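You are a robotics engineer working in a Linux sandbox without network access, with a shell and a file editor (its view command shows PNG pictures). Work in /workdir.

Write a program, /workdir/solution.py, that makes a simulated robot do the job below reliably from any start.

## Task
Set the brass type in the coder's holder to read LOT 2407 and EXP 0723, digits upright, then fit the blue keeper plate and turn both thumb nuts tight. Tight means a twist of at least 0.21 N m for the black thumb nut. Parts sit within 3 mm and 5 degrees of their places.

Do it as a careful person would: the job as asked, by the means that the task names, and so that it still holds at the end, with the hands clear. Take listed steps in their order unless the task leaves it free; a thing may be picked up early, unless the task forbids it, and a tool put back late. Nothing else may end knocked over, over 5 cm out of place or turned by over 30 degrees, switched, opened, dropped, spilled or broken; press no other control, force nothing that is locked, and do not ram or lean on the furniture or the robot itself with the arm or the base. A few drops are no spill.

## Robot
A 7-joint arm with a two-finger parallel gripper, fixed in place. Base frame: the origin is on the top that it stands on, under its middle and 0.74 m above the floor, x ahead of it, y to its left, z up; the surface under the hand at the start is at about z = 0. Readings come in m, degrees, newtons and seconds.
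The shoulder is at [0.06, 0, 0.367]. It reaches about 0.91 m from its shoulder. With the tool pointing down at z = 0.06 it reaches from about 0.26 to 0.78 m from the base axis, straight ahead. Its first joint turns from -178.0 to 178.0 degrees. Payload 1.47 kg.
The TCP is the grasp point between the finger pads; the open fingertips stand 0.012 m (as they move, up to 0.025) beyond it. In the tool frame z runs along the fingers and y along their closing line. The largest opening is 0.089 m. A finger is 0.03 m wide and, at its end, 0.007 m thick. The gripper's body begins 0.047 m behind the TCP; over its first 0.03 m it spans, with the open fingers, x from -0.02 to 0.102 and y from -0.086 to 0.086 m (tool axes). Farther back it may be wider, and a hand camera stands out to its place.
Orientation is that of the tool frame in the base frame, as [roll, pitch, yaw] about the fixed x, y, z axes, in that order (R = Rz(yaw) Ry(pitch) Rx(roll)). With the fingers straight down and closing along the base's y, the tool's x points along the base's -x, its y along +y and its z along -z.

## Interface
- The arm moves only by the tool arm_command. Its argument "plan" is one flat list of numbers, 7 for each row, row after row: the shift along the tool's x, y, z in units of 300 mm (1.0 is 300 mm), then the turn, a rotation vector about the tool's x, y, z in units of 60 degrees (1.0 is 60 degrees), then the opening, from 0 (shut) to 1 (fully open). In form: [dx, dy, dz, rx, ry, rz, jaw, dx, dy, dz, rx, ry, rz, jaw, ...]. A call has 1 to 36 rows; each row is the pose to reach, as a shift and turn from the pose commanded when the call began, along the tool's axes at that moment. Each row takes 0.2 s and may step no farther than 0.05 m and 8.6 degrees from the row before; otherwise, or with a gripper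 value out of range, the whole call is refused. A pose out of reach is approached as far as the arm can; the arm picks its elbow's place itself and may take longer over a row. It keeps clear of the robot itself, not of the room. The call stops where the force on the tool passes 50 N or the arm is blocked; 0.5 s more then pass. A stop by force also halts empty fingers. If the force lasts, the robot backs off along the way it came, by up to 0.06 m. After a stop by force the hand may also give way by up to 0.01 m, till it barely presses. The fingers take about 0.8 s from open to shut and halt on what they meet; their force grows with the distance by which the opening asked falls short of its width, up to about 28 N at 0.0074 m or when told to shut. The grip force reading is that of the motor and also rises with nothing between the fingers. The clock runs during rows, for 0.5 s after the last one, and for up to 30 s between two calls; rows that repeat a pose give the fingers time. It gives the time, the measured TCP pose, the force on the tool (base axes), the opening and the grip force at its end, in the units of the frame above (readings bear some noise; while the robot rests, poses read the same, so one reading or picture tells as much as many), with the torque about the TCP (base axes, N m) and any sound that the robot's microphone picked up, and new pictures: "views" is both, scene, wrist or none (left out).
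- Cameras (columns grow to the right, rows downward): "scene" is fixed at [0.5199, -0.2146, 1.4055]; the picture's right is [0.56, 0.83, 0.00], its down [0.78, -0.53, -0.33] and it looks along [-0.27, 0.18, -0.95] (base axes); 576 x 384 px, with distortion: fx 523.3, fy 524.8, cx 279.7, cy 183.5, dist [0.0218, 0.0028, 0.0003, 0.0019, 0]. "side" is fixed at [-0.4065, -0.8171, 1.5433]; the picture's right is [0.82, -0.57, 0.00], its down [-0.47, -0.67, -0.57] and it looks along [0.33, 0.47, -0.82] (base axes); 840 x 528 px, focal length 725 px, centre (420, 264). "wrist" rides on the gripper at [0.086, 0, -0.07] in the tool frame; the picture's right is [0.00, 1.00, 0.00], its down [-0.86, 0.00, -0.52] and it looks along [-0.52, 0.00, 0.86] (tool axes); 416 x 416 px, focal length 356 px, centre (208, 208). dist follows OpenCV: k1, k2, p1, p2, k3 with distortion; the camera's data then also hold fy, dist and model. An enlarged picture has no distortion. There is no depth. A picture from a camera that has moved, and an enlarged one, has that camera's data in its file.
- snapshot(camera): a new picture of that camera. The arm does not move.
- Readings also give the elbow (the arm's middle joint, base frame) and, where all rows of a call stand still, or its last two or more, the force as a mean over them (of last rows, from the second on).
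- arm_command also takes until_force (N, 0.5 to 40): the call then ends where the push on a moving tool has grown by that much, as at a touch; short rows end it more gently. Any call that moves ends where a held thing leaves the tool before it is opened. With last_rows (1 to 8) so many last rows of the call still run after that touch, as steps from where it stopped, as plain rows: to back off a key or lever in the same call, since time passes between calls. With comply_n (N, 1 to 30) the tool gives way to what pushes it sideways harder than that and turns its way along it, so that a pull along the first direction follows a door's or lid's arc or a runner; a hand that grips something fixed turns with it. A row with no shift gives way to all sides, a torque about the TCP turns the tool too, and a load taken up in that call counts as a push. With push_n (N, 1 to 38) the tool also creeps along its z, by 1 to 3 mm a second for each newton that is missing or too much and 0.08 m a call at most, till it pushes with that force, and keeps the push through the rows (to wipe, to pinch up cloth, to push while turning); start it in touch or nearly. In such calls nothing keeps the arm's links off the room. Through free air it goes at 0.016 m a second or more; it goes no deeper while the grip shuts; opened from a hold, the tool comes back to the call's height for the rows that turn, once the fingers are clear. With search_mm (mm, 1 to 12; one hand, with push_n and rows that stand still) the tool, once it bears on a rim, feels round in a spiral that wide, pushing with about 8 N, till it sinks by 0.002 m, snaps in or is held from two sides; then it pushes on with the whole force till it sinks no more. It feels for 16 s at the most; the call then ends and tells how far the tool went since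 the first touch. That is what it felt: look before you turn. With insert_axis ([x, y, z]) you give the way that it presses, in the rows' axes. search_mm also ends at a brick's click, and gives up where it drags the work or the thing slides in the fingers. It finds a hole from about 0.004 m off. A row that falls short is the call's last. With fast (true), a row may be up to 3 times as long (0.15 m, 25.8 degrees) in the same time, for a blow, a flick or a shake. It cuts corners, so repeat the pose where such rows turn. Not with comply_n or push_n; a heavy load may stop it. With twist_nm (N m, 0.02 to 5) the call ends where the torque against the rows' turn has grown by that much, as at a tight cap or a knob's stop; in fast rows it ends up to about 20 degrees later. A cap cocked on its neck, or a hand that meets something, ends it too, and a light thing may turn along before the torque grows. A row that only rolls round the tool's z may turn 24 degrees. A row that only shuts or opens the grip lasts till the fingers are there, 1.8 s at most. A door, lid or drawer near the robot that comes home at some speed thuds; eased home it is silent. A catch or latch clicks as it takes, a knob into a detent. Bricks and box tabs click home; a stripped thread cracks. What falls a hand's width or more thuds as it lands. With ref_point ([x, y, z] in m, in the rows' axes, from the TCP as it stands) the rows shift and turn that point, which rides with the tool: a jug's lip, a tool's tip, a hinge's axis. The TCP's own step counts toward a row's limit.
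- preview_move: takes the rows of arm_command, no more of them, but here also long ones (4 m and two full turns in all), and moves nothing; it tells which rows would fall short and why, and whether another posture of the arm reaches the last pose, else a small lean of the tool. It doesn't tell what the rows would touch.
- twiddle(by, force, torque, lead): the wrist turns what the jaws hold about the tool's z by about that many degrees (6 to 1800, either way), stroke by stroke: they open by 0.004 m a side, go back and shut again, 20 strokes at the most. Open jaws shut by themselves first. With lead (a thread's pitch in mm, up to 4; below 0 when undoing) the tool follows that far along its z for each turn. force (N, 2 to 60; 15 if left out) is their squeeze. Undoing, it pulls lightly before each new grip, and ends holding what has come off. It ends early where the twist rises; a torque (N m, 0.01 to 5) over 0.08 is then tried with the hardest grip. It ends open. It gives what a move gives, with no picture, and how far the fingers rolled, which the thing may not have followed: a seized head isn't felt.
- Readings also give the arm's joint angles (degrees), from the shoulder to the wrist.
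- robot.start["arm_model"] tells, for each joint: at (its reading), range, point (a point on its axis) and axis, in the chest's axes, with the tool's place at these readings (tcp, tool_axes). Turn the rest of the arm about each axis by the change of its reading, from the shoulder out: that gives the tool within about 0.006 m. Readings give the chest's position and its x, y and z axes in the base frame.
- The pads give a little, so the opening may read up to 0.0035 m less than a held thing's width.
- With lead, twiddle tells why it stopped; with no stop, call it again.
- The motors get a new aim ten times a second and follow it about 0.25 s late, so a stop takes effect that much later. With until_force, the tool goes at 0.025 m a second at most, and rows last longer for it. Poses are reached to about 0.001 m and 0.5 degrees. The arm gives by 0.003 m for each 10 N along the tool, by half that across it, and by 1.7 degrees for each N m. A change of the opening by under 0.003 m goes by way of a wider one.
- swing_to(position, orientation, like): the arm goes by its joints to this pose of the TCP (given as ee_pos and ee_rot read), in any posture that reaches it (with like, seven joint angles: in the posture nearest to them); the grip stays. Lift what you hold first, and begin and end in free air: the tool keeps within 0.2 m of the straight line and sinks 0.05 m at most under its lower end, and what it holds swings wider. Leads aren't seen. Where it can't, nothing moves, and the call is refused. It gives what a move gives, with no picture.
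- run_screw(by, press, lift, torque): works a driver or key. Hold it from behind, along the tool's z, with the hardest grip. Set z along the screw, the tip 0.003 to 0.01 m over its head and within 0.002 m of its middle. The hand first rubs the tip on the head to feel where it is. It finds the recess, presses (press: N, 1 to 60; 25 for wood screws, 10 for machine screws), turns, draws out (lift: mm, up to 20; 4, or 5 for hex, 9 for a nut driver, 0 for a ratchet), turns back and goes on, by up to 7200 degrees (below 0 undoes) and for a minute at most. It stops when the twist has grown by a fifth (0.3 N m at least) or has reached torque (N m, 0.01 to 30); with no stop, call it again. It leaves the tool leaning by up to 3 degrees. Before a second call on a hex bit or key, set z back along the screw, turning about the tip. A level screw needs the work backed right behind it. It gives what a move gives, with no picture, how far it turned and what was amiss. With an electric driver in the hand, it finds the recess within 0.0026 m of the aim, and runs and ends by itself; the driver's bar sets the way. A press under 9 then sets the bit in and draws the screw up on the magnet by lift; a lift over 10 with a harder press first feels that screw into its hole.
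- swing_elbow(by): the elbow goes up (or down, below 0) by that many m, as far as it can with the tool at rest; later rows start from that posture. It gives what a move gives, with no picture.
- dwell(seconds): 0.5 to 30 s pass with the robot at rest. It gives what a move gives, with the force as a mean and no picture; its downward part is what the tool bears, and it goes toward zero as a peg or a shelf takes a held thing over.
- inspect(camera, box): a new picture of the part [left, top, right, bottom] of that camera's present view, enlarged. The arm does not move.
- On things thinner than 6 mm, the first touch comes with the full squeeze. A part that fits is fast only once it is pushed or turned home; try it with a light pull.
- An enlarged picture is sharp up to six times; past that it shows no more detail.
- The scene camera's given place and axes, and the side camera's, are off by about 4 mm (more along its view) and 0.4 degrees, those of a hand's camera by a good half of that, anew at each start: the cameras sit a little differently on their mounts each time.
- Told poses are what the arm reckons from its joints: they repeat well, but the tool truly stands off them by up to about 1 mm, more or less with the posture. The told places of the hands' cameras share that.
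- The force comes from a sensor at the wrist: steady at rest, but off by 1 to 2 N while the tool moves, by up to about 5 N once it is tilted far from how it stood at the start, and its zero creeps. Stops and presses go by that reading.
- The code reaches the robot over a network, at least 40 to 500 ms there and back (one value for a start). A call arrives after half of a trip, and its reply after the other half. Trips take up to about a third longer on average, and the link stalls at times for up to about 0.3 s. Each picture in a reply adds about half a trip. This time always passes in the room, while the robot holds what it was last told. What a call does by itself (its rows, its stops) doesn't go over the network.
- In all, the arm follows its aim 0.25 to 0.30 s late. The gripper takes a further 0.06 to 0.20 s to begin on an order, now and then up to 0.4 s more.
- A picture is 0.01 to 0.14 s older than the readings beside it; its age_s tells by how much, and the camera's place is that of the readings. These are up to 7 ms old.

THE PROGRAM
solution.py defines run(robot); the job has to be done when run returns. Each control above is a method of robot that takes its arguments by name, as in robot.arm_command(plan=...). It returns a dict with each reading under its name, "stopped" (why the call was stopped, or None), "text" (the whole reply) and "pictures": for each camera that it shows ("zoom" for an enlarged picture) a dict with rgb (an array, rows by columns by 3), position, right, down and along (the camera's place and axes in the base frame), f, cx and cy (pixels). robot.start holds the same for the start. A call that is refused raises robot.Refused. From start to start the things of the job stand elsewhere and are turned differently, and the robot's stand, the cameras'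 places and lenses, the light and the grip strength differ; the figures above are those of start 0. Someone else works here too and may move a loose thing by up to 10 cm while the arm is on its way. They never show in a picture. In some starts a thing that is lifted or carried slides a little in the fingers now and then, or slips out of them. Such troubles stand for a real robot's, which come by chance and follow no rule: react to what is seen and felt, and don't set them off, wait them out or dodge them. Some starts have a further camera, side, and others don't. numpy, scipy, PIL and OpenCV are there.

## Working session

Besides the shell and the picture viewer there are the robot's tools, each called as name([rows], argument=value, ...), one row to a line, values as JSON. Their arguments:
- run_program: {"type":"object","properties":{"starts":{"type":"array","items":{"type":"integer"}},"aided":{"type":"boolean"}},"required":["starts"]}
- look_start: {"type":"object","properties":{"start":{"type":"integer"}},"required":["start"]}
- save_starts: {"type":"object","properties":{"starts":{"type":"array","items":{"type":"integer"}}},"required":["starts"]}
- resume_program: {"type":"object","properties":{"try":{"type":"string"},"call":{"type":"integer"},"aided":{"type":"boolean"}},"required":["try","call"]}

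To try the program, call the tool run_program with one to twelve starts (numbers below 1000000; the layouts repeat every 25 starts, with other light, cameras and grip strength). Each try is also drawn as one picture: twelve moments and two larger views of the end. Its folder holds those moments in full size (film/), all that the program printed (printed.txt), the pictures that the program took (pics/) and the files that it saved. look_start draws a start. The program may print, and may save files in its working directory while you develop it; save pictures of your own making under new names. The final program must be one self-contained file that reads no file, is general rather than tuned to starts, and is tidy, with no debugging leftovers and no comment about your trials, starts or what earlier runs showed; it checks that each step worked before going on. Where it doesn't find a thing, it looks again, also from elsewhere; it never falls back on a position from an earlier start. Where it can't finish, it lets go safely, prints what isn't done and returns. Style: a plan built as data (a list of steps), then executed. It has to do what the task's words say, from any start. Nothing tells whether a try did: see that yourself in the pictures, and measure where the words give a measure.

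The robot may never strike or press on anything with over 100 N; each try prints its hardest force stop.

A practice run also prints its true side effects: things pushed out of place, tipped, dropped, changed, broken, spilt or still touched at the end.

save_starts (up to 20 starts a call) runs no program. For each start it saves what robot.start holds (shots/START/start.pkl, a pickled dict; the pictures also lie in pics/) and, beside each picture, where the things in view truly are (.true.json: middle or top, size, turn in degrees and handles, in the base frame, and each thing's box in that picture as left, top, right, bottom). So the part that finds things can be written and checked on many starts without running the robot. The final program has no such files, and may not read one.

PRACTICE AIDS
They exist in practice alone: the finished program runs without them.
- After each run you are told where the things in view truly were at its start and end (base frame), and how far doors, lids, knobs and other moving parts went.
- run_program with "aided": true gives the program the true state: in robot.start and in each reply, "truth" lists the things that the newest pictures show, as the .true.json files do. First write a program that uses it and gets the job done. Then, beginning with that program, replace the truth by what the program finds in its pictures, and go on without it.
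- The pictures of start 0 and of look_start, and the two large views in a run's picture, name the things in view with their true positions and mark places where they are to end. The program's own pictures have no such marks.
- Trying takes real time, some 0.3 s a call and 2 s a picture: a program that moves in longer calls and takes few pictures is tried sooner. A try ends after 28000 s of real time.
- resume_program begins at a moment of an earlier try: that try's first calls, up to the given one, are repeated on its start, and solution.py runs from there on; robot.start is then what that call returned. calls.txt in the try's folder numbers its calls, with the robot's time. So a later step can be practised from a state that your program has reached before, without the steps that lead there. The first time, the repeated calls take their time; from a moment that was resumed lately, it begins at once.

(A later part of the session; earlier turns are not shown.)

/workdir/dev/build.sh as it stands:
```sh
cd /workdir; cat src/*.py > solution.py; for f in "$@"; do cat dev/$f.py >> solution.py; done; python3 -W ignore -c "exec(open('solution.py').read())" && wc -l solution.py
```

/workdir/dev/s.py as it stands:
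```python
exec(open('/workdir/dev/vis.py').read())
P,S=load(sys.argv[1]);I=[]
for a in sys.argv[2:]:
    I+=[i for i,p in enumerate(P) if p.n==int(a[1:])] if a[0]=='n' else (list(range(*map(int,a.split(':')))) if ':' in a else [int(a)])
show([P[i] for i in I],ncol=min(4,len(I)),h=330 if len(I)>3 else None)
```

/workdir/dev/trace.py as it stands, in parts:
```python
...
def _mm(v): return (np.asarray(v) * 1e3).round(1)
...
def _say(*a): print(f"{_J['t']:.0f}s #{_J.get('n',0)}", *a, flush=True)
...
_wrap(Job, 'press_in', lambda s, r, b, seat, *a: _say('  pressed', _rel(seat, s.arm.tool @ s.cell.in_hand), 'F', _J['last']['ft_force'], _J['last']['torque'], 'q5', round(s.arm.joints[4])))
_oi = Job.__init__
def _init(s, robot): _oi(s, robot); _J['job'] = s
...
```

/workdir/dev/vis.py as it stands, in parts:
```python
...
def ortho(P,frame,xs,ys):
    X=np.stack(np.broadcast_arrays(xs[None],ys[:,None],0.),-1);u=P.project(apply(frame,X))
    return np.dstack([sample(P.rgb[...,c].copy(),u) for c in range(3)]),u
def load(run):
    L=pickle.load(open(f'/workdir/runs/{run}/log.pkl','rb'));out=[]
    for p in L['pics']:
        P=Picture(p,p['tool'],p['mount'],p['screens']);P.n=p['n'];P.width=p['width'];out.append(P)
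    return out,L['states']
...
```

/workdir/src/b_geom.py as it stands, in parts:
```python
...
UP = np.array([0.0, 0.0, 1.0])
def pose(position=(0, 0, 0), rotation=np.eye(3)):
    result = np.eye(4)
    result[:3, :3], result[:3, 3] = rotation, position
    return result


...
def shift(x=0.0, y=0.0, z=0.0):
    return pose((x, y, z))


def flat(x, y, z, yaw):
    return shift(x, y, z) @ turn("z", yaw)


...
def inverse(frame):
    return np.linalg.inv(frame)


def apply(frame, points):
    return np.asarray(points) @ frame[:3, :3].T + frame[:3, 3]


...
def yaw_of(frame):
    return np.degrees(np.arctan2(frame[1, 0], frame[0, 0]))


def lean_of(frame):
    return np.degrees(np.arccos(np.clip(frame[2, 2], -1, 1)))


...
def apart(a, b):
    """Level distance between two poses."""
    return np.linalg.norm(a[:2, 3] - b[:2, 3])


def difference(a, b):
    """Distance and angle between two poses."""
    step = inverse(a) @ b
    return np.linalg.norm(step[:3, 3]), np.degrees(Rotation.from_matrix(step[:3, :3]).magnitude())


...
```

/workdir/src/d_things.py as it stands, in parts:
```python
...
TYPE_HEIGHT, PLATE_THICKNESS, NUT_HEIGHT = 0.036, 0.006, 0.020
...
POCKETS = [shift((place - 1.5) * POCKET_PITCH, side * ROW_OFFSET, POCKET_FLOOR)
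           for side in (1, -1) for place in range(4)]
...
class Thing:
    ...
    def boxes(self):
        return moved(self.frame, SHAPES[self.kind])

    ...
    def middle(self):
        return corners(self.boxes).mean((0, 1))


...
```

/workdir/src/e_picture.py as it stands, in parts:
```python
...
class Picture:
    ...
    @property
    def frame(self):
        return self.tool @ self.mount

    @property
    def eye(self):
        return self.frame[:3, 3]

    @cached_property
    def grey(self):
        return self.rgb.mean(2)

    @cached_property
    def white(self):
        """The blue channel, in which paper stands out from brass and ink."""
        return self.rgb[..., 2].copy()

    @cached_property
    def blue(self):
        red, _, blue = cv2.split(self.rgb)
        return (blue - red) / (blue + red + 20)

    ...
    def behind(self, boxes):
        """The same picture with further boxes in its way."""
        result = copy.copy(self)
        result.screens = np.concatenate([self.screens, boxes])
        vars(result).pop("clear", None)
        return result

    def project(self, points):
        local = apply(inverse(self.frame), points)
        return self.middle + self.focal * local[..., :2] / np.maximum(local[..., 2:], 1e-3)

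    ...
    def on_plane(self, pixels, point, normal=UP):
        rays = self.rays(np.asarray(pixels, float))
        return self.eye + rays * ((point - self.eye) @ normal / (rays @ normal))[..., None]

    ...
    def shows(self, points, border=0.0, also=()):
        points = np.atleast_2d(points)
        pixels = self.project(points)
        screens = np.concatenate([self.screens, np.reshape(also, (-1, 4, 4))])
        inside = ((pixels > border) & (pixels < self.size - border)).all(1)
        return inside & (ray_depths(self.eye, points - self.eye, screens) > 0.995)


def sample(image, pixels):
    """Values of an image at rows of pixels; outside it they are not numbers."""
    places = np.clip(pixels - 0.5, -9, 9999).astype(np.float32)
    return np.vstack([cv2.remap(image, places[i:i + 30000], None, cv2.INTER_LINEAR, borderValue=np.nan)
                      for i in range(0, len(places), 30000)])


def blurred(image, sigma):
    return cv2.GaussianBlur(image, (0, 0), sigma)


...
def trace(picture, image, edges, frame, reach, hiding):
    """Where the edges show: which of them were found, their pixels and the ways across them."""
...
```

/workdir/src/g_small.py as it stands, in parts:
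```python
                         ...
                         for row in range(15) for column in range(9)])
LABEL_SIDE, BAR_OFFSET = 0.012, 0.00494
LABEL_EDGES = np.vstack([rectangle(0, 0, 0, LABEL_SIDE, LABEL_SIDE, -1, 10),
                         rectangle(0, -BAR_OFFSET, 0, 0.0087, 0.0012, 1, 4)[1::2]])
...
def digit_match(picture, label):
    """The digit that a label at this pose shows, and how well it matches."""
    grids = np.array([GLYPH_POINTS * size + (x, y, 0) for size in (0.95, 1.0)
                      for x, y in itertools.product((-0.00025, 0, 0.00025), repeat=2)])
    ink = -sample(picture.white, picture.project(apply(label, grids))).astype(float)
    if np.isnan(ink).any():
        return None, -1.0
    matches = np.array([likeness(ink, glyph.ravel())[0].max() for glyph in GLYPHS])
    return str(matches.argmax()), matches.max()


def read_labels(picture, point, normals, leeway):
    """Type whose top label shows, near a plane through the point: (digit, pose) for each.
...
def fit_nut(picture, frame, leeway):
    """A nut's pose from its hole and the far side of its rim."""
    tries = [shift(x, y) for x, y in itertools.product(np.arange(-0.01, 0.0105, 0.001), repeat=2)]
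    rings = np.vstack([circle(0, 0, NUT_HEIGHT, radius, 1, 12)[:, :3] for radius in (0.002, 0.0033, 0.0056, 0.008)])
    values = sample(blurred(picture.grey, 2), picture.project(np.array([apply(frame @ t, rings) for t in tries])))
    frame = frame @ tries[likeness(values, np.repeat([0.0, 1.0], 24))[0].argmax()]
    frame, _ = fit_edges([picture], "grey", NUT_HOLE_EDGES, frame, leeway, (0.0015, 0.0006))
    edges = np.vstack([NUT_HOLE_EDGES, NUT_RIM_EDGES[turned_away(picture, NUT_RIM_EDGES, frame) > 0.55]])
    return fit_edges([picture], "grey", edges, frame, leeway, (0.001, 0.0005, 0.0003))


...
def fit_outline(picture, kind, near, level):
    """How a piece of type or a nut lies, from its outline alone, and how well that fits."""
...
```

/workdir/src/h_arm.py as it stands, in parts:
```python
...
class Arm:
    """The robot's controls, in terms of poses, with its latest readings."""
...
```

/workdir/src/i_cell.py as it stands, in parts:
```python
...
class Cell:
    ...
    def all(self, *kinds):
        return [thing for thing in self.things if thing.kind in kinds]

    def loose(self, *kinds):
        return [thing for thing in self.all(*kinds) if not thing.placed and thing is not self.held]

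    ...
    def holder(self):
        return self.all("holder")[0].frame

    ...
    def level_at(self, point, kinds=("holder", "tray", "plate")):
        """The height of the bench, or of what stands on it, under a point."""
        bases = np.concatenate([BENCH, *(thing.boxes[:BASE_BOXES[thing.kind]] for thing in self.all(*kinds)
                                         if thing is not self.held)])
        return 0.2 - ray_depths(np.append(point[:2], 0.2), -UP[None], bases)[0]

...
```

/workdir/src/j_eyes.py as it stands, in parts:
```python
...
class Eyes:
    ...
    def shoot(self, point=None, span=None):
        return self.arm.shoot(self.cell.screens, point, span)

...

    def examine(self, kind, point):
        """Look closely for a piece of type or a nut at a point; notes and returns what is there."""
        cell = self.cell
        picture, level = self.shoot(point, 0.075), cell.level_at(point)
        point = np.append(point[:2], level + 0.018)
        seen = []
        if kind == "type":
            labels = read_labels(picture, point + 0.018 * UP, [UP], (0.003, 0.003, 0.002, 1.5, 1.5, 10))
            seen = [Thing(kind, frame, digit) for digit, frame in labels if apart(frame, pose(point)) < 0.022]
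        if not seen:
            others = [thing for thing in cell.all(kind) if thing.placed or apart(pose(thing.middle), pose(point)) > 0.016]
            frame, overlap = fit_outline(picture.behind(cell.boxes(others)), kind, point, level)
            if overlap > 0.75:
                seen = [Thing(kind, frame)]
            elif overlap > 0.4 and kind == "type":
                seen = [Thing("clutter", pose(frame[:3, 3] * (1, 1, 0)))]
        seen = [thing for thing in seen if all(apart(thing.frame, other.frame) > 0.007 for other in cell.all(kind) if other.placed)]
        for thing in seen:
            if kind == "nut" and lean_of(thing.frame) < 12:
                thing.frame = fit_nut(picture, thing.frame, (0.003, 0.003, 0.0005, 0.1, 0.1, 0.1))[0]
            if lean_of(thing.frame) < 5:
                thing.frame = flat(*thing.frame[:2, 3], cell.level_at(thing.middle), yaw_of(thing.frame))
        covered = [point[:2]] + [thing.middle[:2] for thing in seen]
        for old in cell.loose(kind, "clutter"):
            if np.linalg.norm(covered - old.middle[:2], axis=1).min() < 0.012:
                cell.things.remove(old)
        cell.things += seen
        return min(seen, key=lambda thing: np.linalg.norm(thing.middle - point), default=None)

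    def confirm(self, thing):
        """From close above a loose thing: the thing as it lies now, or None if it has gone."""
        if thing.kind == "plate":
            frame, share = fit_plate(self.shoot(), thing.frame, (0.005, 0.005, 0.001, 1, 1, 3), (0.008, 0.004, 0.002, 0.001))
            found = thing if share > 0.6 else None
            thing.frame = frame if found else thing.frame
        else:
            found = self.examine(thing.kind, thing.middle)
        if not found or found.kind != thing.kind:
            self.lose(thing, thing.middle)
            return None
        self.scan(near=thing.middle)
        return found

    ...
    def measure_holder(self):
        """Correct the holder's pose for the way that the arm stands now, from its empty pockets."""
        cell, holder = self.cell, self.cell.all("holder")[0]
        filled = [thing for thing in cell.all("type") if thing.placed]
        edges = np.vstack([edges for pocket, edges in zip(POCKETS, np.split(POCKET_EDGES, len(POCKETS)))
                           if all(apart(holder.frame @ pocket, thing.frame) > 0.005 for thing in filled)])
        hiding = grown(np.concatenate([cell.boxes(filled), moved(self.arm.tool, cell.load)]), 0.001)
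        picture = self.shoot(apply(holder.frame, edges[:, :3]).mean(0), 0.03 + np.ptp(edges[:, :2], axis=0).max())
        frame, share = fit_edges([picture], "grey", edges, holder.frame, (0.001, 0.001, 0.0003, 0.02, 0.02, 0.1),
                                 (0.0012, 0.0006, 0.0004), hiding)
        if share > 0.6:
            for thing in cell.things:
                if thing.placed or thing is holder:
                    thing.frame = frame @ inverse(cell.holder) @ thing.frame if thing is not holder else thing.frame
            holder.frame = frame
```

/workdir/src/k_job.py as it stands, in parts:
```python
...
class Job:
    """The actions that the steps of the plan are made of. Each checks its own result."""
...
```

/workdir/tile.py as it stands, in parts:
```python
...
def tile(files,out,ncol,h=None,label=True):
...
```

View /workdir/pics/s.png

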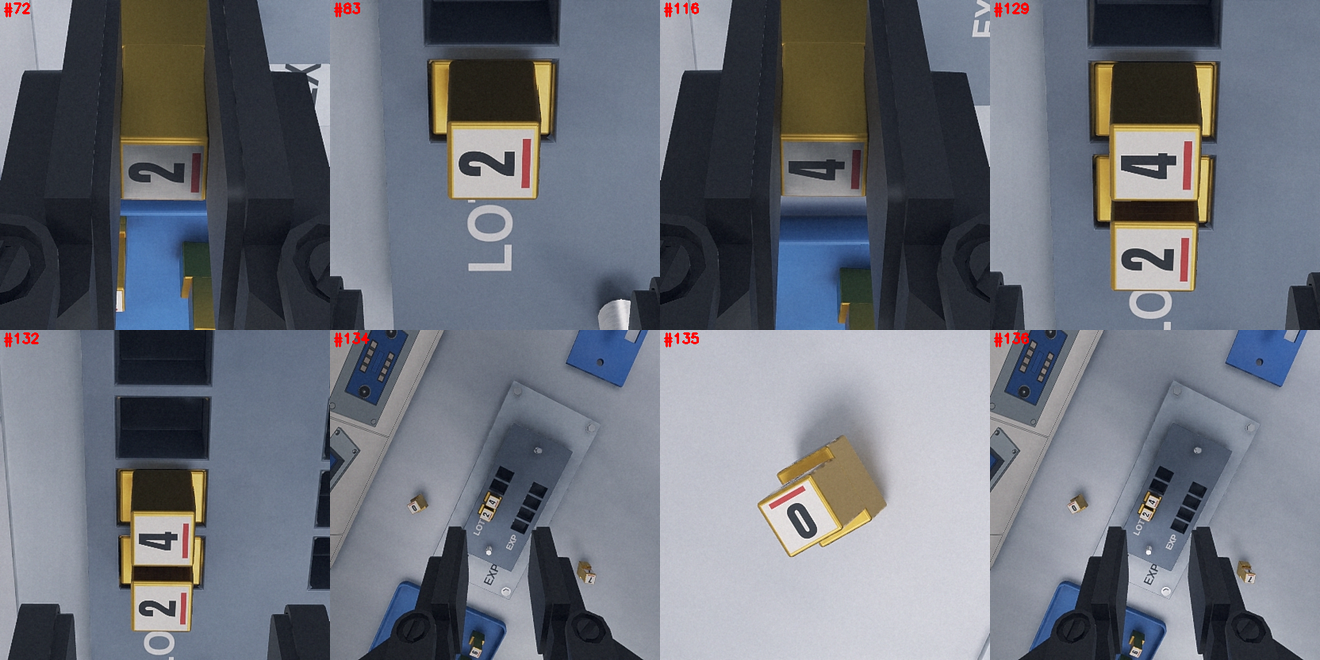

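```bash
cd /workdir; cat > dev/t7.py <<'E'
exec(open('/workdir/dev/vis.py').read())
P,S=load('012_start1');H=[t['frame'] for t in S[2][2] if t['kind']=='holder'][0]
ims=[]
for i,F in ((37,H@POCKETS[0]),(55,H@POCKETS[1]),(54,None)):
    p=P[i];lab=apply(F,.036*UP) if F is not None else apply(p.tool,(-.0075,0,.009))
    R=read_labels(p,lab,[UP],(.003,.003,.003,1,6,5));d,G=min(R,key=lambda r:np.linalg.norm(r[1][:2,3]-lab[:2]))
    G=G@shift(z=.036);xs=np.arange(-.009,.009,.00004)
    im,u=ortho(p,G,xs,-xs);im=np.nan_to_num(im).astype(np.uint8).copy()
    a,b=int(.003/.00004),int(.015/.00004)
    for c in ((a,a),(a,b),(b,a),(b,b)):cv2.drawMarker(im,c,(0,255,0),0,30)
    ims.append(im)
    for ax in (0,1):
      for sg in (-1,1):
        t=np.arange(.005,.0076,.0002)*sg;X=np.zeros((len(t),3));X[:,ax]=t;X[:,1-ax]=.0047 if ax==1 else .003
        print(i,ax,sg,[tuple(int(sample(p.rgb[...,c].copy(),p.project(apply(G,x))[None,None])[0,0]) for c in (0,2)) for x in X])
tile(ims,'/workdir/pics/s.png',3)
E
python3 -W ignore dev/t7.py | sed 's/, /,/g'
```

```text
37 0 -1 [(196,193),(198,194),(197,193),(200,195),(204,186),(179,126),(117,54),(149,123),(197,197),(177,187),(112,134),(99,126),(102,133)]
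37 0 1 [(199,196),(195,192),(193,189),(193,190),(198,189),(198,151),(195,106),(212,110),(177,70),(172,63),(181,77),(122,45),(72,29)]
37 1 -1 [(193,189),(192,189),(192,188),(193,190),(200,192),(202,159),(209,126),(204,101),(162,68),(104,44),(66,47),(33,31),(32,31)]
37 1 1 [(195,190),(193,190),(194,190),(193,189),(200,176),(195,112),(162,59),(135,42),(137,54),(117,68),(31,19),(31,27),(30,27)]
55 0 -1 [(202,198),(203,199),(202,199),(199,193),(210,176),(172,102),(134,65),(51,13),(32,12),(32,18),(30,19),(29,17),(30,18)]
55 0 1 [(201,197),(200,197),(201,197),(201,197),(204,192),(206,153),(204,107),(218,112),(168,61),(184,71),(181,77),(126,49),(68,27)]
55 1 -1 [(196,193),(200,196),(204,186),(212,149),(217,123),(195,96),(118,46),(87,61),(39,34),(38,36),(38,35),(36,32),(38,34)]
55 1 1 [(201,197),(204,199),(201,198),(202,198),(206,188),(205,132),(182,76),(148,48),(145,54),(129,70),(31,19),(27,28),(30,32)]
54 0 -1 [(147,147),(150,150),(150,150),(152,153),(157,152),(148,137),(122,117),(125,141),(121,149),(117,147),(113,145),(109,141),(104,137)]
54 0 1 [(96,90),(118,79),(125,55),(132,46),(168,73),(151,58),(118,32),(145,60),(131,52),(99,34),(90,35),(84,36),(83,36)]
54 1 -1 [(71,77),(64,72),(59,68),(56,64),(59,58),(73,48),(73,35),(49,25),(48,42),(54,54),(57,59),(54,57),(57,60)]
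54 1 1 [(100,110),(99,107),(97,107),(99,107),(102,103),(113,85),(120,61),(72,34),(58,51),(54,59),(57,64),(57,64),(55,64)]
```

View /workdir/pics/s.png

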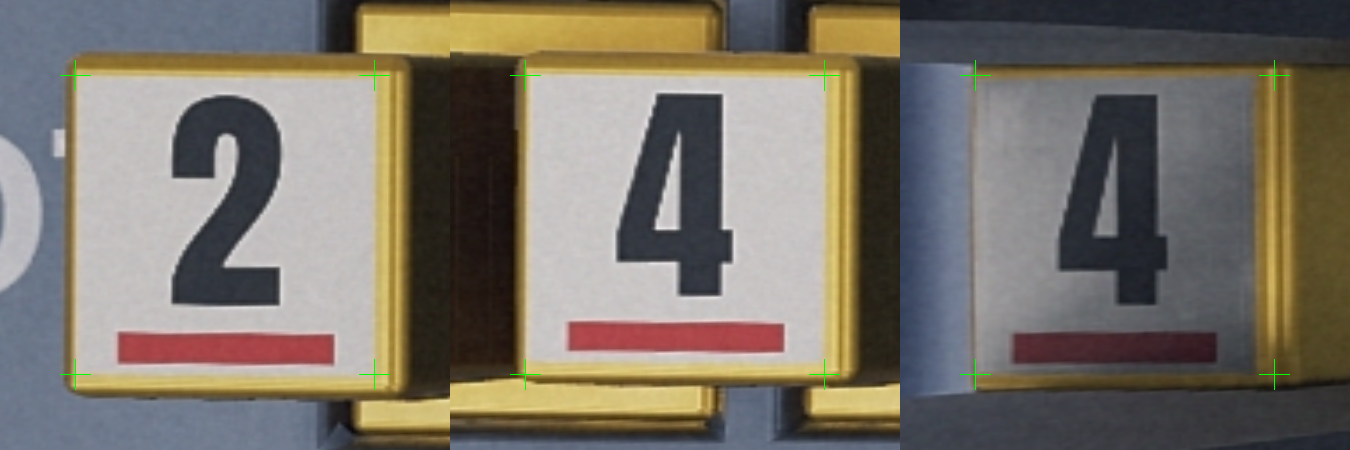

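```bash
cd /workdir; python3 - <<'E'
p='src/e_picture.py';s=open(p).read()
a=s.index('    @cached_property\n    def white');b=s.index('    @cached_property\n    def blue')
s=s[:a]+'''    @cached_property
    def pale(self):
        """High on paper and low on brass, however brightly that shines."""
        return self.rgb[..., 2] - self.rgb[..., 0]

'''+s[b:]
open(p,'w').write(s)
p='src/g_small.py';s=open(p).read()
s=s.replace('picture.white','picture.grey').replace('"white"','"pale"');open(p,'w').write(s)
E
cat > dev/t8.py <<'E'
exec(open('/workdir/dev/vis.py').read())
P,S=load('012_start1');H=[t['frame'] for t in S[2][2] if t['kind']=='holder'][0]
T=[((.255,.053,0),'0'),((.619,-.072,0),'0'),((.461,.146,0),'2'),((.438,.244,0),'2'),((.255,-.055,0),'3'),((.479,-.029,.004),'4'),((.351,.096,.004),'7'),((.447,-.259,0),'7'),((.434,-.038,.004),'5'),((.438,.031,.004),'1'),((.397,-.075,.004),'6'),((.365,-.042,.004),'8'),((.581,-.159,.014),'2'),((.594,-.171,.014),'4')]
from collections import defaultdict
R=defaultdict(list);miss=[]
for i,p in enumerate(P):
    if p.focal<400 or i<12:continue
    for x,d in T:
        lab=np.array(x)+.036*UP
        if d=='4' and (x[2]<.01)!=(i<54) or (d=='2' and x[0]==.461 and i>35) or (x[0]==.581 and i<37):continue
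        if not p.shows(lab,130)[0]:continue
        r=[r for r in read_labels(p,lab,[UP],(.003,.003,.01,6,6,5)) if np.linalg.norm(r[1][:2,3]-lab[:2])<.02]
        r=sorted(r,key=lambda r:np.linalg.norm(r[1][:2,3]-lab[:2]))
        dist=np.linalg.norm(p.eye-lab);sl=np.degrees(np.arccos((p.eye-lab)[2]/dist))
        if not r: miss.append((i,d,round(dist,2),round(sl)));continue
        G=r[0][1]@shift(z=.036);R[d].append((i,r[0][0],dist,(np.linalg.norm(G[:3,3]-p.eye)/np.linalg.norm(p.on_plane(p.project(G[:3,3]),lab)-p.eye)-1)*100,lean_of(G),digit_match(p,G)[1],sl))
for d,v in sorted(R.items()):
    a=np.array([r[2:] for r in v]);print(d,len(v),'wrong',[r[:2] for r in v if r[1]!=d],'range% med',np.median(a[:,1]).round(2),'sd',a[:,1].std().round(2),'lean',np.median(a[:,2]).round(1),'match',a[:,3].min().round(2),np.median(a[:,3]).round(2))
print([(r[0],round(r[2],2),round(r[3],2),round(r[4],1)) for v in R.values() for r in v if r[2]<.25])
print(miss)
E
python3 -W ignore dev/t8.py | sed 's/np.float64//g'
```

```text
0 30 wrong [] range% med -0.34 sd 0.22 lean 0.7 match 0.91 0.94
1 16 wrong [] range% med -0.45 sd 0.17 lean 0.4 match 0.98 0.99
2 4 wrong [] range% med -0.44 sd 0.1 lean 0.6 match 0.95 0.95
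3 17 wrong [] range% med -0.32 sd 0.23 lean 0.4 match 0.93 0.94
4 6 wrong [] range% med -0.76 sd 0.28 lean 0.7 match 0.94 0.95
5 18 wrong [] range% med -0.48 sd 0.44 lean 0.6 match 0.92 0.95
6 18 wrong [] range% med -0.51 sd 0.26 lean 0.6 match 0.92 0.94
7 7 wrong [] range% med -0.47 sd 0.43 lean 0.7 match 0.95 0.96
8 19 wrong [] range% med -0.51 sd 0.4 lean 0.6 match 0.92 0.94
[(38, (0.18), (-0.7), (0.6)), (51, (0.17), (-0.96), (0.9)), (55, (0.18), (-0.12), (0.4)), (56, (0.19), (-0.83), (1.1)), (33, (0.18), (-0.65), (0.7)), (37, (0.18), (-0.4), (0.4))]
[(71, '1', (0.39), 25), (129, '1', (0.4), 30), (289, '1', (0.39), 25), (323, '5', (0.38), 24)]
```

```bash
cd /workdir; cat >> dev/t8.py <<'E'
res=[]
for d,v in R.items():
    for r in v:
        p=P[r[0]]
        if r[2]>.3:continue
        for dd,F in read_labels(p,p.on_plane(p.size/2,.038*UP),[UP],(.003,.003,.01,6,6,5)):
            G=F@shift(z=.036);f,px,ac,seen=trace(p,blurred(p.pale,.8),LABEL_EDGES,G,.0003,())
            X=apply(inverse(G),p.on_plane(px,G[:3,3]));res.append(np.where(f,(X*np.abs(LABEL_EDGES[:,3:])).sum(1),np.nan))
res=np.nanmedian(res,0)*1e3;print(res[:40].reshape(2,10,2).mean(1),res[40:].reshape(2,4))
E
python3 -W ignore dev/t8.py | tail -3; python3 -W ignore dev/s.py 012_start1 12:24
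```

```text
[[-6.0131 -6.0425]
 [ 6.0123  6.0103]] [[-5.4675 -5.479  -5.4559 -5.4915]
 [-4.2822 -4.2723 -4.3043 -4.266 ]]
```

View /workdir/pics/s.png

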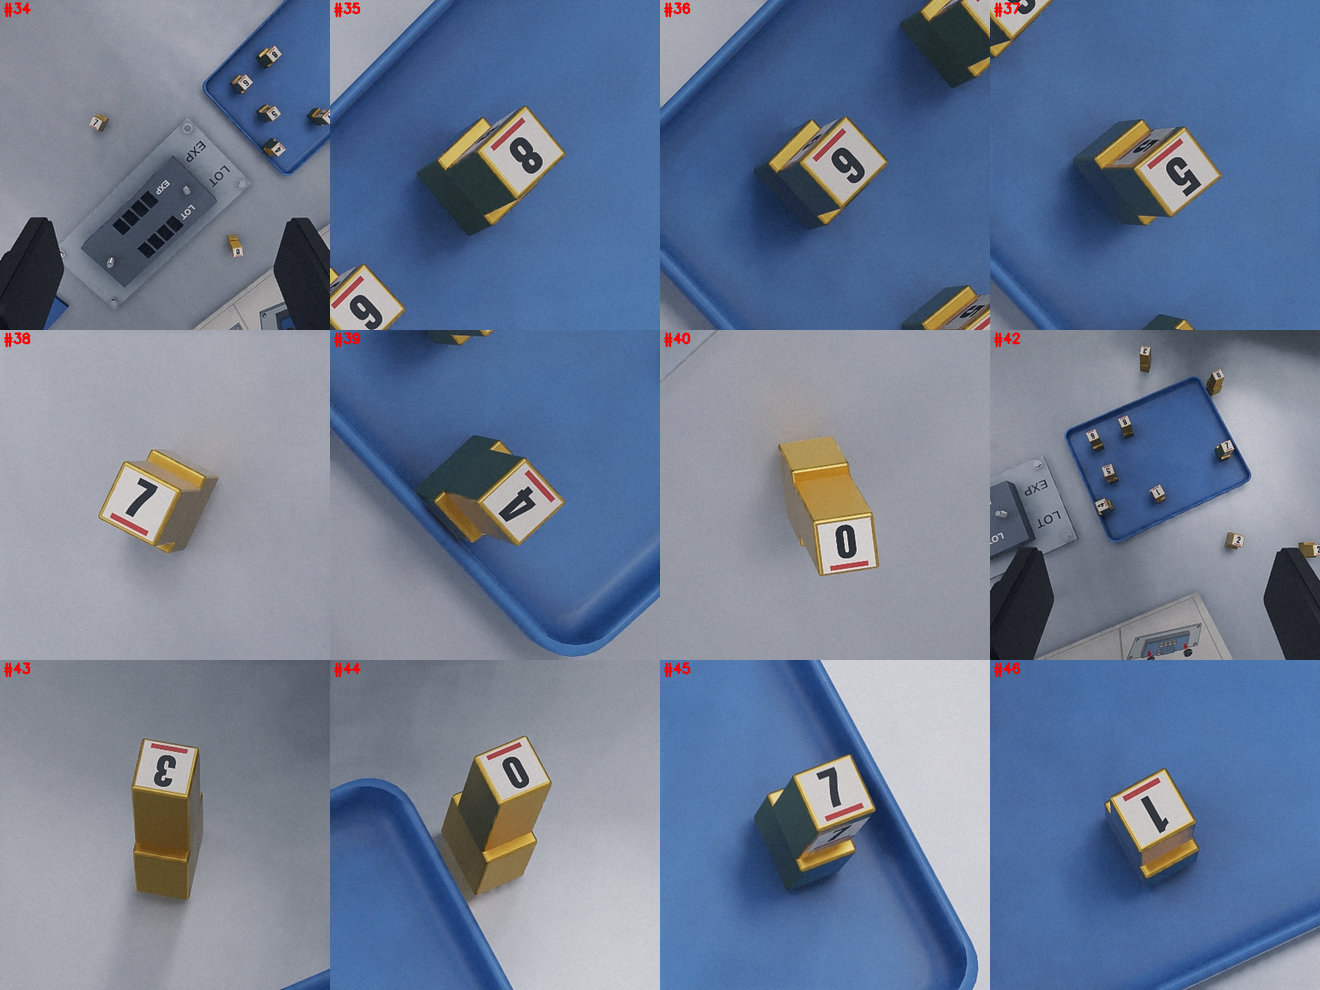

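```bash
cd /workdir; python3 - <<'E'
p='src/g_small.py';s=open(p).read()
s=s.replace('LABEL_SIDE, BAR_OFFSET = 0.012, 0.00494','LABEL_SIDE, BAR_OFFSET = 0.01208, 0.0049');open(p,'w').write(s)
p='src/j_eyes.py';s=open(p).read()
a=s.index('    def examine(');b=s.index('    def confirm(')
s=s[:a]+'''    def standing_type(self, picture, point, level):
        """The type near a point whose top label can be read."""
        found = []
        for digit, frame in read_labels(picture, point + 0.018 * UP, [UP], (0.003, 0.003, 0.01, 6, 6, 10)):
            label = apply(frame, TYPE_HEIGHT * UP)
            floor = self.cell.level_at(label)
            if abs(frame[2, 3] - floor) < 0.004 and lean_of(frame) < 4:
                frame = flat(*picture.on_plane(picture.project(label), (floor + TYPE_HEIGHT) * UP)[:2], floor, yaw_of(frame))
            if apart(frame, pose(point)) < 0.022 and frame[2, 3] > -0.008:
                found.append(Thing("type", frame, digit))
        return found

    def examine(self, kind, point):
        """Look closely for a piece of type or a nut at a point; notes and returns what is there."""
        cell, level = self.cell, self.cell.level_at(point)
        picture, point = self.shoot(point, 0.075), np.append(point[:2], level + 0.018)
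        placed = [thing.frame for thing in cell.all(kind) if thing.placed]
        seen = self.standing_type(picture, point, level) if kind == "type" else []
        seen = [thing for thing in seen if all(apart(thing.frame, frame) > 0.007 for frame in placed)]
        if not seen:
            others = [thing for thing in cell.all(kind) if thing.placed or apart(pose(thing.middle), pose(point)) > 0.016]
            frame, overlap = fit_outline(picture.behind(cell.boxes(others)), kind, point, level)
            if overlap > 0.75:
                if kind == "nut" and lean_of(frame) < 12:
                    frame = fit_nut(picture, frame, (0.003, 0.003, 0.0002, 0.1, 0.1, 0.1))[0]
                seen = [Thing(kind, frame)]
            elif overlap > 0.4 and kind == "type":
                seen = [Thing("clutter", shift(*Thing(kind, frame).middle[:2], level))]
        covered = [point[:2]] + [thing.middle[:2] for thing in seen]
        for old in cell.loose(kind, "clutter"):
            if np.linalg.norm(covered - old.middle[:2], axis=1).min() < 0.012:
                cell.things.remove(old)
        cell.things += seen
        return min(seen, key=lambda thing: np.linalg.norm(thing.middle - point), default=None)

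'''+s[b:]
s=s.replace("standing_type(self, picture, point, level)","standing_type(self, picture, point)").replace("standing_type(picture, point, level)","standing_type(picture, point)")
s=s.replace('''            for thing in cell.things:
                if thing.placed or thing is holder:
                    thing.frame = frame @ inverse(cell.holder) @ thing.frame if thing is not holder else thing.frame
            holder.frame = frame
''','''            self.move_holder(frame)

    def move_holder(self, frame):
        change = frame @ inverse(self.cell.holder)
        for thing in self.cell.things:
            if thing.placed or thing.kind == "holder":
                thing.frame = change @ thing.frame
''')
open(p,'w').write(s)
p='dev/trace.py';s=open(p).read()
s=s.replace("_oi = Job.__init__","""_os = Arm.settle
def _settle(s, goal, point, *a):
    log = []; old = s.slide
    def sl(*a, **k):
        log.append(_mm(apply(s.tool, point) - apply(goal, point))); return old(*a, **k)
    s.slide = sl
    try: _os(s, goal, point, *a)
    finally: del s.slide
    log.append(_mm(apply(s.tool, point) - apply(goal, point)))
    if not a and VERBOSE: _say('  settle', *log, round(difference(goal, s.tool)[1], 1))
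Arm.settle = _settle
VERBOSE = True
_oi = Job.__init__""")
open(p,'w').write(s)
E
sh dev/build.sh trace
```

```text
1643 solution.py
```

run_program(starts=[1,12])

```text
start 1: the program ran to its end; ended at 157 s after 132 calls; force stops 0; side effects: cd slug0 is still touched; picture: runs/013_start1/film.png
truly, at the start (base frame, m): brass number zero middle [0.255, 0.053, 0.018], turned -46.0 degrees; brass number zero middle [0.619, -0.072, 0.018], turned 99.0 degrees; brass number two middle [0.461, 0.146, 0.018], turned 95.0 degrees; brass number two middle [0.438, 0.244, 0.018], turned 111.0 degrees; brass number three middle [0.255, -0.055, 0.018], turned -81.0 degrees; brass number four middle [0.479, -0.029, 0.022], turned -135.0 degrees; brass number seven middle [0.351, 0.096, 0.022], turned 131.0 degrees; brass number seven middle [0.447, -0.259, 0.018], turned 63.0 degrees; blue keeper plate middle [0.765, -0.407, 0.02], turned 138.0 degrees; black thumb nut middle [0.621, -0.476, 0.01], turned -163.0 degrees; black thumb nut middle [0.551, -0.487, 0.01], turned -12.0 degrees; brass number five middle [0.434, -0.038, 0.022], turned -50.0 degrees; brass number one middle [0.438, 0.031, 0.022], turned -41.0 degrees; brass number six middle [0.397, -0.075, 0.022], turned -45.0 degrees; brass number eight middle [0.365, -0.042, 0.022], turned -47.0 degrees; blue type tray middle [0.385, 0.011, 0.007], turned -45.0 degrees
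truly, at the end (base frame, m): brass number zero middle [0.255, 0.053, 0.089], turned -45.0 degrees; brass number zero middle [0.62, -0.078, 0.018], turned 88.0 degrees; brass number two middle [0.581, -0.159, 0.032], turned -45.0 degrees; brass number two middle [0.438, 0.244, 0.018], turned 111.0 degrees; brass number three middle [0.255, -0.055, 0.018], turned -81.0 degrees; brass number four middle [0.594, -0.171, 0.032], turned -45.0 degrees; brass number seven middle [0.351, 0.096, 0.022], turned 131.0 degrees; brass number seven middle [0.447, -0.259, 0.018], turned 63.0 degrees; blue keeper plate middle [0.765, -0.407, 0.02], turned 138.0 degrees; black thumb nut middle [0.621, -0.476, 0.01], turned -163.0 degrees; black thumb nut middle [0.551, -0.487, 0.01], turned -12.0 degrees; brass number eight middle [0.365, -0.042, 0.022], turned -47.0 degrees; blue type tray middle [0.385, 0.011, 0.007], turned -45.0 degrees; brass number one middle [0.438, 0.031, 0.022], turned -41.0 degrees; brass number six middle [0.397, -0.075, 0.022], turned -45.0 degrees; brass number five middle [0.434, -0.038, 0.022], turned -50.0 degrees
[256 -55]; t0 [256  54]; t7 [352  96]; t1 [439  31]; t2 [463 146]; t2 [439 243]; n [ 622 -476]; n [ 552 -487] pics 32
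59s #57 == bring out hemmed-in type
59s #57 == set the 2 in place 1 of LOT
72s #62 confirm type 2 2 [0.9 0.9 0. ] r[ 0.   0.  -0.5]
83s #71 took type 2 (0, '') w 0.014 q5 -1
87s #74   holder [ 0.3 -0.5  0. ] r[ 0. -0.  0.]
87s #75   measure type 2 [ 0.2 -0.1 -2.2] r[ 0.   0.  -0.2] pic 35
89s #76   settle [ 0.  -0.2  0.6] 0.2
91s #77   pressed [ 0.2  0.  -0.2] r[ 0.  -0.1 -0.1] F [-1.8, 0.6, 2.9] [0.03, 0.05, 0.0] q5 1
94s #80   measure type 2 [ 0.1  0.2 -0.3] r[-0.1 -0.3  0.2] pic 36
94s #80 == set the 4 in place 2 of LOT
98s #85 confirm type 4 4 [ 0.9 -1.7  0. ] r[0. 0. 0.]
106s #90 took type 4 (0, '') w 0.014 q5 2
109s #92   holder [-0.3 -0.1  0.1] r[-0. -0. -0.]
109s #93   measure type 4 [ 0.2 -0.1 -0.6] r[-0.  -0.7 -0.2] pic 41
117s #101   settle [ 0.3 -0.3  0.1] [ 0.2 -0.3  0.2] [-0.3  0.7  0.1] [0.5 0.7 0.2] [-0.  -0.3 -0.4] [ 0.2 -0.2 -0.3] [0.3 0.1 0.7] [ 0.  -0.2  0.4] 0.2
120s #102   pressed [ 0.3  0.2 -0.5] r[-0.  -0.2  0.1] F [0.3, 0.6, 0.7] [0.01, -0.05, -0.02] q5 0
123s #105   measure type 4 [ 0.5  0.1 -0.3] r[ 0.  -0.5 -0. ] pic 42
123s #105 == set the 0 in place 3 of LOT
127s #110 confirm type 0 0 [1.6 1.4 0. ] r[0.  0.  0.1]
136s #115 took type 0 (0, '') w 0.014 q5 -2
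138s #116 CALL swing_to the held thing left the tool; the commanded pose is now the measured one [] F [-0.5, -1.5, 0.3] [0.14, -0.03, 0.0] w 0.0 None [ 618.3 -125.2  122.5] y30.4 l179.7
138s #116 swing off by 69 [-19.  36.   0. 100.   0.  43.  26.] [-13.  35.   0. 104.  -0.  41. -43.]
Setback (set the 0 in place 3 of LOT): the arm was stopped on its way
144s #121 confirm type 0 0 [-0.5 -1.3  0. ] r[ 0.   0.  -0.4]
152s #127 took type 0 (0, '') w 0.014 q5 157
Setback (set the 0 in place 3 of LOT): swing_to was refused: it found no way there; nothing moved
Setback (set the 0 in place 3 of LOT): swing_to was refused: it found no way there; nothing moved
Setback (set the 0 in place 3 of LOT): swing_to was refused: it found no way there; nothing moved
Setback (set the 0 in place 3 of LOT): swing_to was refused: it found no way there; nothing moved
Not done: set the 0 in place 3 of LOT; set the 7 in place 4 of LOT; set the 0 in place 1 of EXP; set the 7 in place 2 of EXP; set the 2 in place 3 of EXP; set the 3 in place 4 of EXP; fit the keeper plate; tighten the left thumb nut; tighten the right thumb nut; take the hand clear
152s #127 end; real 218 cpu 22 pics 48

start 12: the program ran to its end; ended at 890 s after 541 calls; force stops 0; side effects: none; picture: runs/013_start12/film.png
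truly, at the start (base frame, m): brass number zero middle [0.521, 0.022, 0.018], turned -98.0 degrees; brass number zero middle [0.653, -0.128, 0.018], turned -168.0 degrees; brass number two middle [0.493, 0.267, 0.018], turned -116.0 degrees; brass number two middle [0.345, 0.254, 0.018], turned 6.0 degrees; brass number three middle [0.191, 0.224, 0.018], turned -7.0 degrees; brass number four middle [0.465, 0.117, 0.018], turned 37.0 degrees; brass number seven middle [0.338, -0.08, 0.018], turned 0.0 degrees; brass number seven middle [0.479, 0.054, 0.018], turned -178.0 degrees; blue keeper plate middle [0.735, -0.231, 0.02], turned -29.0 degrees; black thumb nut middle [0.595, -0.363, 0.01], turned 14.0 degrees; black thumb nut middle [0.621, -0.461, 0.01], turned -107.0 degrees; leaflet middle [0.712, 0.069, 0.133], turned -45.0 degrees; brass number five middle [0.363, 0.033, 0.022], turned -50.0 degrees; brass number six middle [0.327, -0.004, 0.022], turned -45.0 degrees; brass number one middle [0.368, 0.102, 0.022], turned -41.0 degrees; brass number eight middle [0.294, 0.028, 0.022], turned -47.0 degrees
truly, at the end (base frame, m): brass number zero middle [0.477, -0.121, 0.032], turned -45.0 degrees; brass number zero middle [0.536, -0.113, 0.032], turned -45.0 degrees; brass number two middle [0.511, -0.087, 0.032], turned -45.0 degrees; brass number two middle [0.502, -0.147, 0.032], turned -45.0 degrees; brass number three middle [0.515, -0.159, 0.032], turned -45.0 degrees; brass number four middle [0.523, -0.101, 0.032], turned -45.0 degrees; brass number seven middle [0.549, -0.126, 0.032], turned -45.0 degrees; brass number seven middle [0.489, -0.134, 0.032], turned -45.0 degrees; blue keeper plate middle [0.513, -0.124, 0.05], turned 135.0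 degrees; black thumb nut middle [0.462, -0.073, 0.047], turned 103.0 degrees; black thumb nut middle [0.564, -0.175, 0.047], turned 99.0 degrees; leaflet middle [0.712, 0.069, 0.133], turned -45.0 degrees; brass number five middle [0.363, 0.033, 0.022], turned -50.0 degrees; brass number six middle [0.327, -0.004, 0.022], turned -45.0 degrees; brass number eight middle [0.294, 0.028, 0.022], turned -47.0 degrees; brass number one middle [0.368, 0.102, 0.022], turned -41.0 degrees
 None [] F [-0.6, -0.3, 0.9] [0.06, -0.06, 0.0] w 0.0444 720.0 [462.1 -72.7  71.5] y-65.2 l179.2
618s #469   measure nut None [-1.1 -0.4 -0.3] r[0.4 0.3 0. ] pic 103
626s #478   settle [-0.6 -0.1  0.9] [ 0.2 -0.8 -0.1] [-0.3  0.9 -0.2] [ 0.4 -0.7 -0.2] [-0.4 -0.2 -0.2] [-0.3  0.6 -0.1] [ 0.8  0.4 -0.2] [ 0.5 -0.5  0.7] [-0.5 -0.2 -0.4] 0.5
674s #479 CALL twiddle the twist at the wrist rose to the torque asked for [] F [-1.0, -0.3, 0.6] [0.06, -0.13, -0.01] w 0.0444 612.0 [461.9 -72.6  68. ] y-92.1 l179.4
674s #480   measure nut None [-1.2 -0.3  1.1] r[0.3 0.3 0. ] pic 104
675s #482   measure nut None [-1.1 -0.2 -0.3] r[0.6 0.1 0. ] pic 105
675s #482 == tighten the right thumb nut
681s #487 confirm nut None None [14.4 -4.7 -1.6] r[ 11.  -89.5 -11. ]
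681s #487 took nut None None w 0.0424 q5 -30
689s #492 confirm nut None None [ 7.9  6.7 -0. ] r[  -0.   -0. -140.]
700s #499 took nut None (0, '') w 0.0296 q5 1
703s #501   measure nut None [ 0.3 -0.4  0.5] r[0.2 0.2 0. ] pic 110
709s #507   settle [ 0.  -0.7  0.3] [-0.5 -0.2  0.1] [-0.1  0.9  0. ] [-0.5  0.3 -0.2] [ 0.2 -0.6 -0.3] [ 0.2  0.1 -0.2] 0.5
710s #508   pressed [-0.8 -0.1  7.6] r[0.4 0.  0.3] F [-1.4, 0.2, 1.1] [0.01, -0.06, -0.01] q5 0
725s #516   settle [ 0.6 -1.  -1. ] [ 0.8 -0.9  0.1] [ 0.   0.7 -0.1] [-0.5 -0.5  0.2] [-0.2  0.4 -0.1] [-0.2 -0.   0.1] 0.2
775s #517 CALL twiddle None [] F [-0.9, 0.2, 0.4] [-0.02, -0.09, 0.0] w 0.0444 720.0 [ 563.5 -174.7   75.4] y-45.5 l179.9
775s #518   measure nut None [-1.  -0.5 -2. ] r[0.1 0.1 0. ] pic 111
781s #525   settle [ 0.1  0.5 -0. ] [0.1 0.5 0.1] [-0.3 -0.5 -0.1] [-0.3 -0.4 -0.1] [ 0.1  0.4 -0. ] [ 0.   0.3 -0. ] [ 0.2  0.1 -0. ] 0.5
832s #526 CALL twiddle None [] F [-0.7, -0.2, 0.5] [0.04, -0.06, 0.0] w 0.0444 720.0 [ 564.1 -174.9   73.5] y-45.0 l178.9
832s #527   measure nut None [-1.1 -0.6 -2.5] r[0.  0.2 0. ] pic 112
839s #536   settle [-0.5  0.5 -0.2] [-0.4  0.3 -0. ] [ 0.7 -0.1  0.3] [-0.3  0.5 -0.1] [ 0.5 -0.8 -0. ] [-0.5  0.6 -0. ] [-0.4  0.5  0.1] [ 0.2 -1.  -0.3] [-0.2  0.4 -0.1] 0.0
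887s #537 CALL twiddle the twist at the wrist rose to the torque asked for [] F [-0.5, 0.0, 0.7] [0.01, -0.04, 0.0] w 0.0444 607.0 [ 563.6 -174.7   71.2] y-66.8 l179.8
887s #538   measure nut None [-1.2 -0.1 -2. ] r[0.5 0.1 0. ] pic 113
889s #540   measure nut None [-0.9  0.2  0. ] r[0.1 0.1 0. ] pic 114
889s #540 == take the hand clear
Done: the holder reads LOT 2407 and EXP 0723, the plate is on and both nuts are tight.
890s #541 end; real 1309 cpu 41 pics 115
```

```bash
cd /workdir
grep -v settle runs/013_start12/printed.txt | cut -c1-200 | head -75
```

```text
0s #0 == find the holder and the parts
44s #30 calibrated [ 512.8 -123.8    0.1] y-44.9 l0.0 mount [ 1.3 -3.1  0.2] r[-0.1 -0.1  0. ]
61s #57 things h [ 513 -124]; w [897 259]; l [733  84]; t [315  80]; p [ 733 -231]; t8 [295  28]; t7 [339 -80]; t6 [328  -5]; t5 [364  32]; t7 [480  53]; t0 [522  22]; t0 [ 656 -128]; t1 [369 102]; t4
61s #57 == bring out hemmed-in type
61s #57 == set the 2 in place 1 of LOT
73s #62 confirm type 2 2 [-0.1 -0.4  0. ] r[ 0.   0.  -0.3]
81s #69 took type 2 (0, '') w 0.014 q5 1
86s #72   holder [0.1 0.  0.1] r[0. 0. 0.]
86s #73   measure type 2 [ 1.  -0.4 -3.8] r[ 0.  -1.5  0.1] pic 36
91s #75   pressed [ 0.2 -0.2  0.1] r[-0.4 -0.1  0. ] F [-0.1, 0.2, 0.6] [-0.05, -0.01, -0.02] q5 2
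94s #78   measure type 2 [0.  0.1 0.2] r[ 0.1 -0.5 -0.1] pic 37
94s #78 == set the 4 in place 2 of LOT
98s #82 confirm type 4 4 [-1.4  0.2  0. ] r[0.  0.  0.2]
106s #88 took type 4 (0, '') w 0.014 q5 1
114s #91   holder [-0.2 -0.2  0.2] r[ 0. -0. -0.]
114s #92   measure type 4 [ 0.3  0.5 -0.3] r[-0.   0.3  0.1] pic 41
125s #102   pressed [ 0.2  0.6 -0.6] r[-0.   0.1  0. ] F [0.2, 0.2, 0.8] [-0.04, 0.0, -0.01] q5 -3
128s #105   measure type 4 [-0.3  0.2 -0.2] r[ 0.   0.1 -0.2] pic 42
128s #105 == set the 0 in place 3 of LOT
136s #110 confirm type 0 0 [ 2.  -0.6  0. ] r[ 0.   0.  -0.1]
144s #115 took type 0 (0, '') w 0.014 q5 1
147s #117   holder [ 0.3 -0.1 -0. ] r[ 0. -0. -0.]
147s #118   measure type 0 [-0.2 -0.5  0.1] r[ 0.  -0.8  0.2] pic 46
158s #128   pressed [ 0.3 -0.5 -0.2] r[ 0.  -0.1  0.1] F [-0.5, 0.4, 0.5] [-0.04, -0.02, -0.01] q5 1
161s #131   measure type 0 [0.4 0.4 0.1] r[ 0.2 -0.7 -0.1] pic 47
161s #131 == set the 7 in place 4 of LOT
163s #135 confirm type 7 7 [-0.4 -0.1  0. ] r[ 0.  0. -0.]
171s #141 took type 7 (0, '') w 0.014 q5 1
173s #143   holder [-0.1  0.3 -0.2] r[ 0. -0. -0.]
173s #144   measure type 7 [ 0.7 -0.5 -3.3] r[ 0.  -1.3 -0.1] pic 51
179s #149   pressed [ 0.9  0.  14.8] r[ 0.3  0.  -0. ] F [-0.6, 0.0, 0.9] [-0.03, 0.02, -0.01] q5 2
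180s #151   measure type 7 [-0.9  0.  -0.2] r[-0.   0.9  0.1] pic 52
189s #161   pressed [-0.3 -0.2 14. ] r[-0.1  0.2 -0. ] F [-0.5, 0.5, -0.2] [-0.03, -0.02, -0.02] q5 1
190s #163   measure type 7 [ 0.2 -0.  -0. ] r[ 0.  -0.2  0.1] pic 53
199s #173   pressed [-0.2  0.5 14.9] r[-0.1 -0.2  0.1] F [-0.4, 0.1, 0.9] [0.04, 0.05, -0.01] q5 1
200s #175   measure type 7 [0. 0. 0.] r[ 0.  0. -0.] pic 54
203s #177   pressed [ 0.1 -0.5 14.9] r[0.1 0.6 0. ] F [-0.5, 0.3, 1.0] [-0.06, 0.03, 0.0] q5 2
204s #179   measure type 7 [-0.1  0.  -0.1] r[ 0. -0.  0.] pic 55
213s #189   pressed [ 0.6 -1.  14.4] r[ 0.1  0.  -0.1] F [-0.5, -0.1, 0.9] [-0.01, 0.03, -0.01] q5 1
214s #191   measure type 7 [0.1 0.  0. ] r[ 0.  -0.2 -0.1] pic 56
225s #201   pressed [ 0.9 -0.1 -0.5] r[ 0.1 -0.1  0.3] F [-0.8, 0.2, 1.0] [-0.01, -0.01, 0.01] q5 2
228s #204   measure type 7 [ 0.1 -0.   0.1] r[ 0.1 -0.2  0.2] pic 57
228s #204 == set the 0 in place 1 of EXP
231s #208 confirm type 0 0 [ 0.3 -0.9  0. ] r[ 0.   0.  -0.2]
238s #214 took type 0 (0, '') w 0.014 q5 -1
241s #216   holder [ 0.  -0.3  0.1] r[-0.  0. -0.]
241s #217   measure type 0 [-0.7 -0.5  0.3] r[-0.   0.5  0.1] pic 61
244s #219   pressed [-0.3  0.2 14.5] r[-0.2  0.1 -0. ] F [-0.7, 0.3, 1.1] [0.01, -0.02, 0.01] q5 0
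246s #221   measure type 0 [ 0.9 -0.   0. ] r[-0.  -1.1 -0.1] pic 62
250s #224   pressed [ 0.1 -0.   0. ] r[-0.1 -0.1 -0.1] F [0.3, -0.3, 1.0] [0.02, 0.03, 0.0] q5 1
253s #227   measure type 0 [0.2 0.4 0.4] r[ 0.1 -0.5  0. ] pic 63
253s #227 == set the 7 in place 2 of EXP
259s #233 confirm type 7 7 [ 1.  -0.5  0. ] r[ 0.   0.  -0.1]
269s #240 took type 7 (0, '') w 0.014 q5 -21
275s #243   holder [0.1 0.4 0. ] r[-0. -0.  0.]
275s #244   measure type 7 [-0.5 -0.6 -0. ] r[ 0.  -0.5  0.1] pic 68
278s #246   pressed [ 0.4 -0.5 14.2] r[ 0.1 -0.2 -0.3] F [-0.8, 0.3, 0.9] [-0.08, -0.02, 0.01] q5 1
280s #248   measure type 7 [ 0.1  0.  -0.1] r[ 0.  -0.3  0.2] pic 69
290s #258   pressed [-0.2 -0.6 -0.4] r[-0.1  0.3  0.2] F [-1.0, -0.8, 0.9] [-0.05, 0.0, 0.0] q5 1
292s #261   measure type 7 [-0.4 -0.4 -0.2] r[ 0.  -0.   0.2] pic 70
292s #261 == set the 2 in place 3 of EXP
297s #266 confirm type 2 2 [0.2 0.1 0. ] r[0.  0.  0.2]
306s #272 took type 2 (0, '') w 0.014 q5 0
310s #276   holder [-0.1 -0.   0.2] r[-0. -0.  0.]
310s #277   measure type 2 [ 1.2 -0.5 -0.8] r[ 0.  -0.9  0.2] pic 74
320s #287   pressed [ 0.5 -0.4 14.4] r[-0.4 -0.2  0.4] F [-1.0, 0.1, 0.8] [-0.02, -0.04, -0.01] q5 1
321s #289   measure type 2 [-0.5  0.  -0.1] r[-0.   0.4 -0.3] pic 75
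324s #292   pressed [-0.  -0.3 14.4] r[0.  0.4 0.1] F [-1.0, 0.1, 0.8] [-0.02, -0.02, -0.01] q5 1
325s #294   measure type 2 [ 0.2 -0.   0.1] r[-0.  -0.1  0.1] pic 76
333s #302   pressed [-0.4 -0.2 14.6] r[-0.4  0.1  0.2] F [-1.1, 0.0, 1.1] [0.02, -0.07, 0.0] q5 1
334s #304   measure type 2 [-0.1  0.  -0.1] r[ 0.   0.1 -0. ] pic 77
343s #314   pressed [ 0.3 -0.5 14.7] r[0.  0.3 0.2] F [-1.1, 0.2, 0.6] [-0.03, -0.07, -0.01] q5 2
344s #316   measure type 2 [-0.1 -0.  -0.1] r[-0.   0.   0.1] pic 78
353s #326   pressed [ 0.3 -0.9 14.3] r[-0.1  0.2 -0.3] F [-1.7, -1.4, 1.5] [-0.07, 0.01, 0.0] q5 2
354s #328   measure type 2 [-0.  0.  0.] r[0. 0. 0.] pic 79
```

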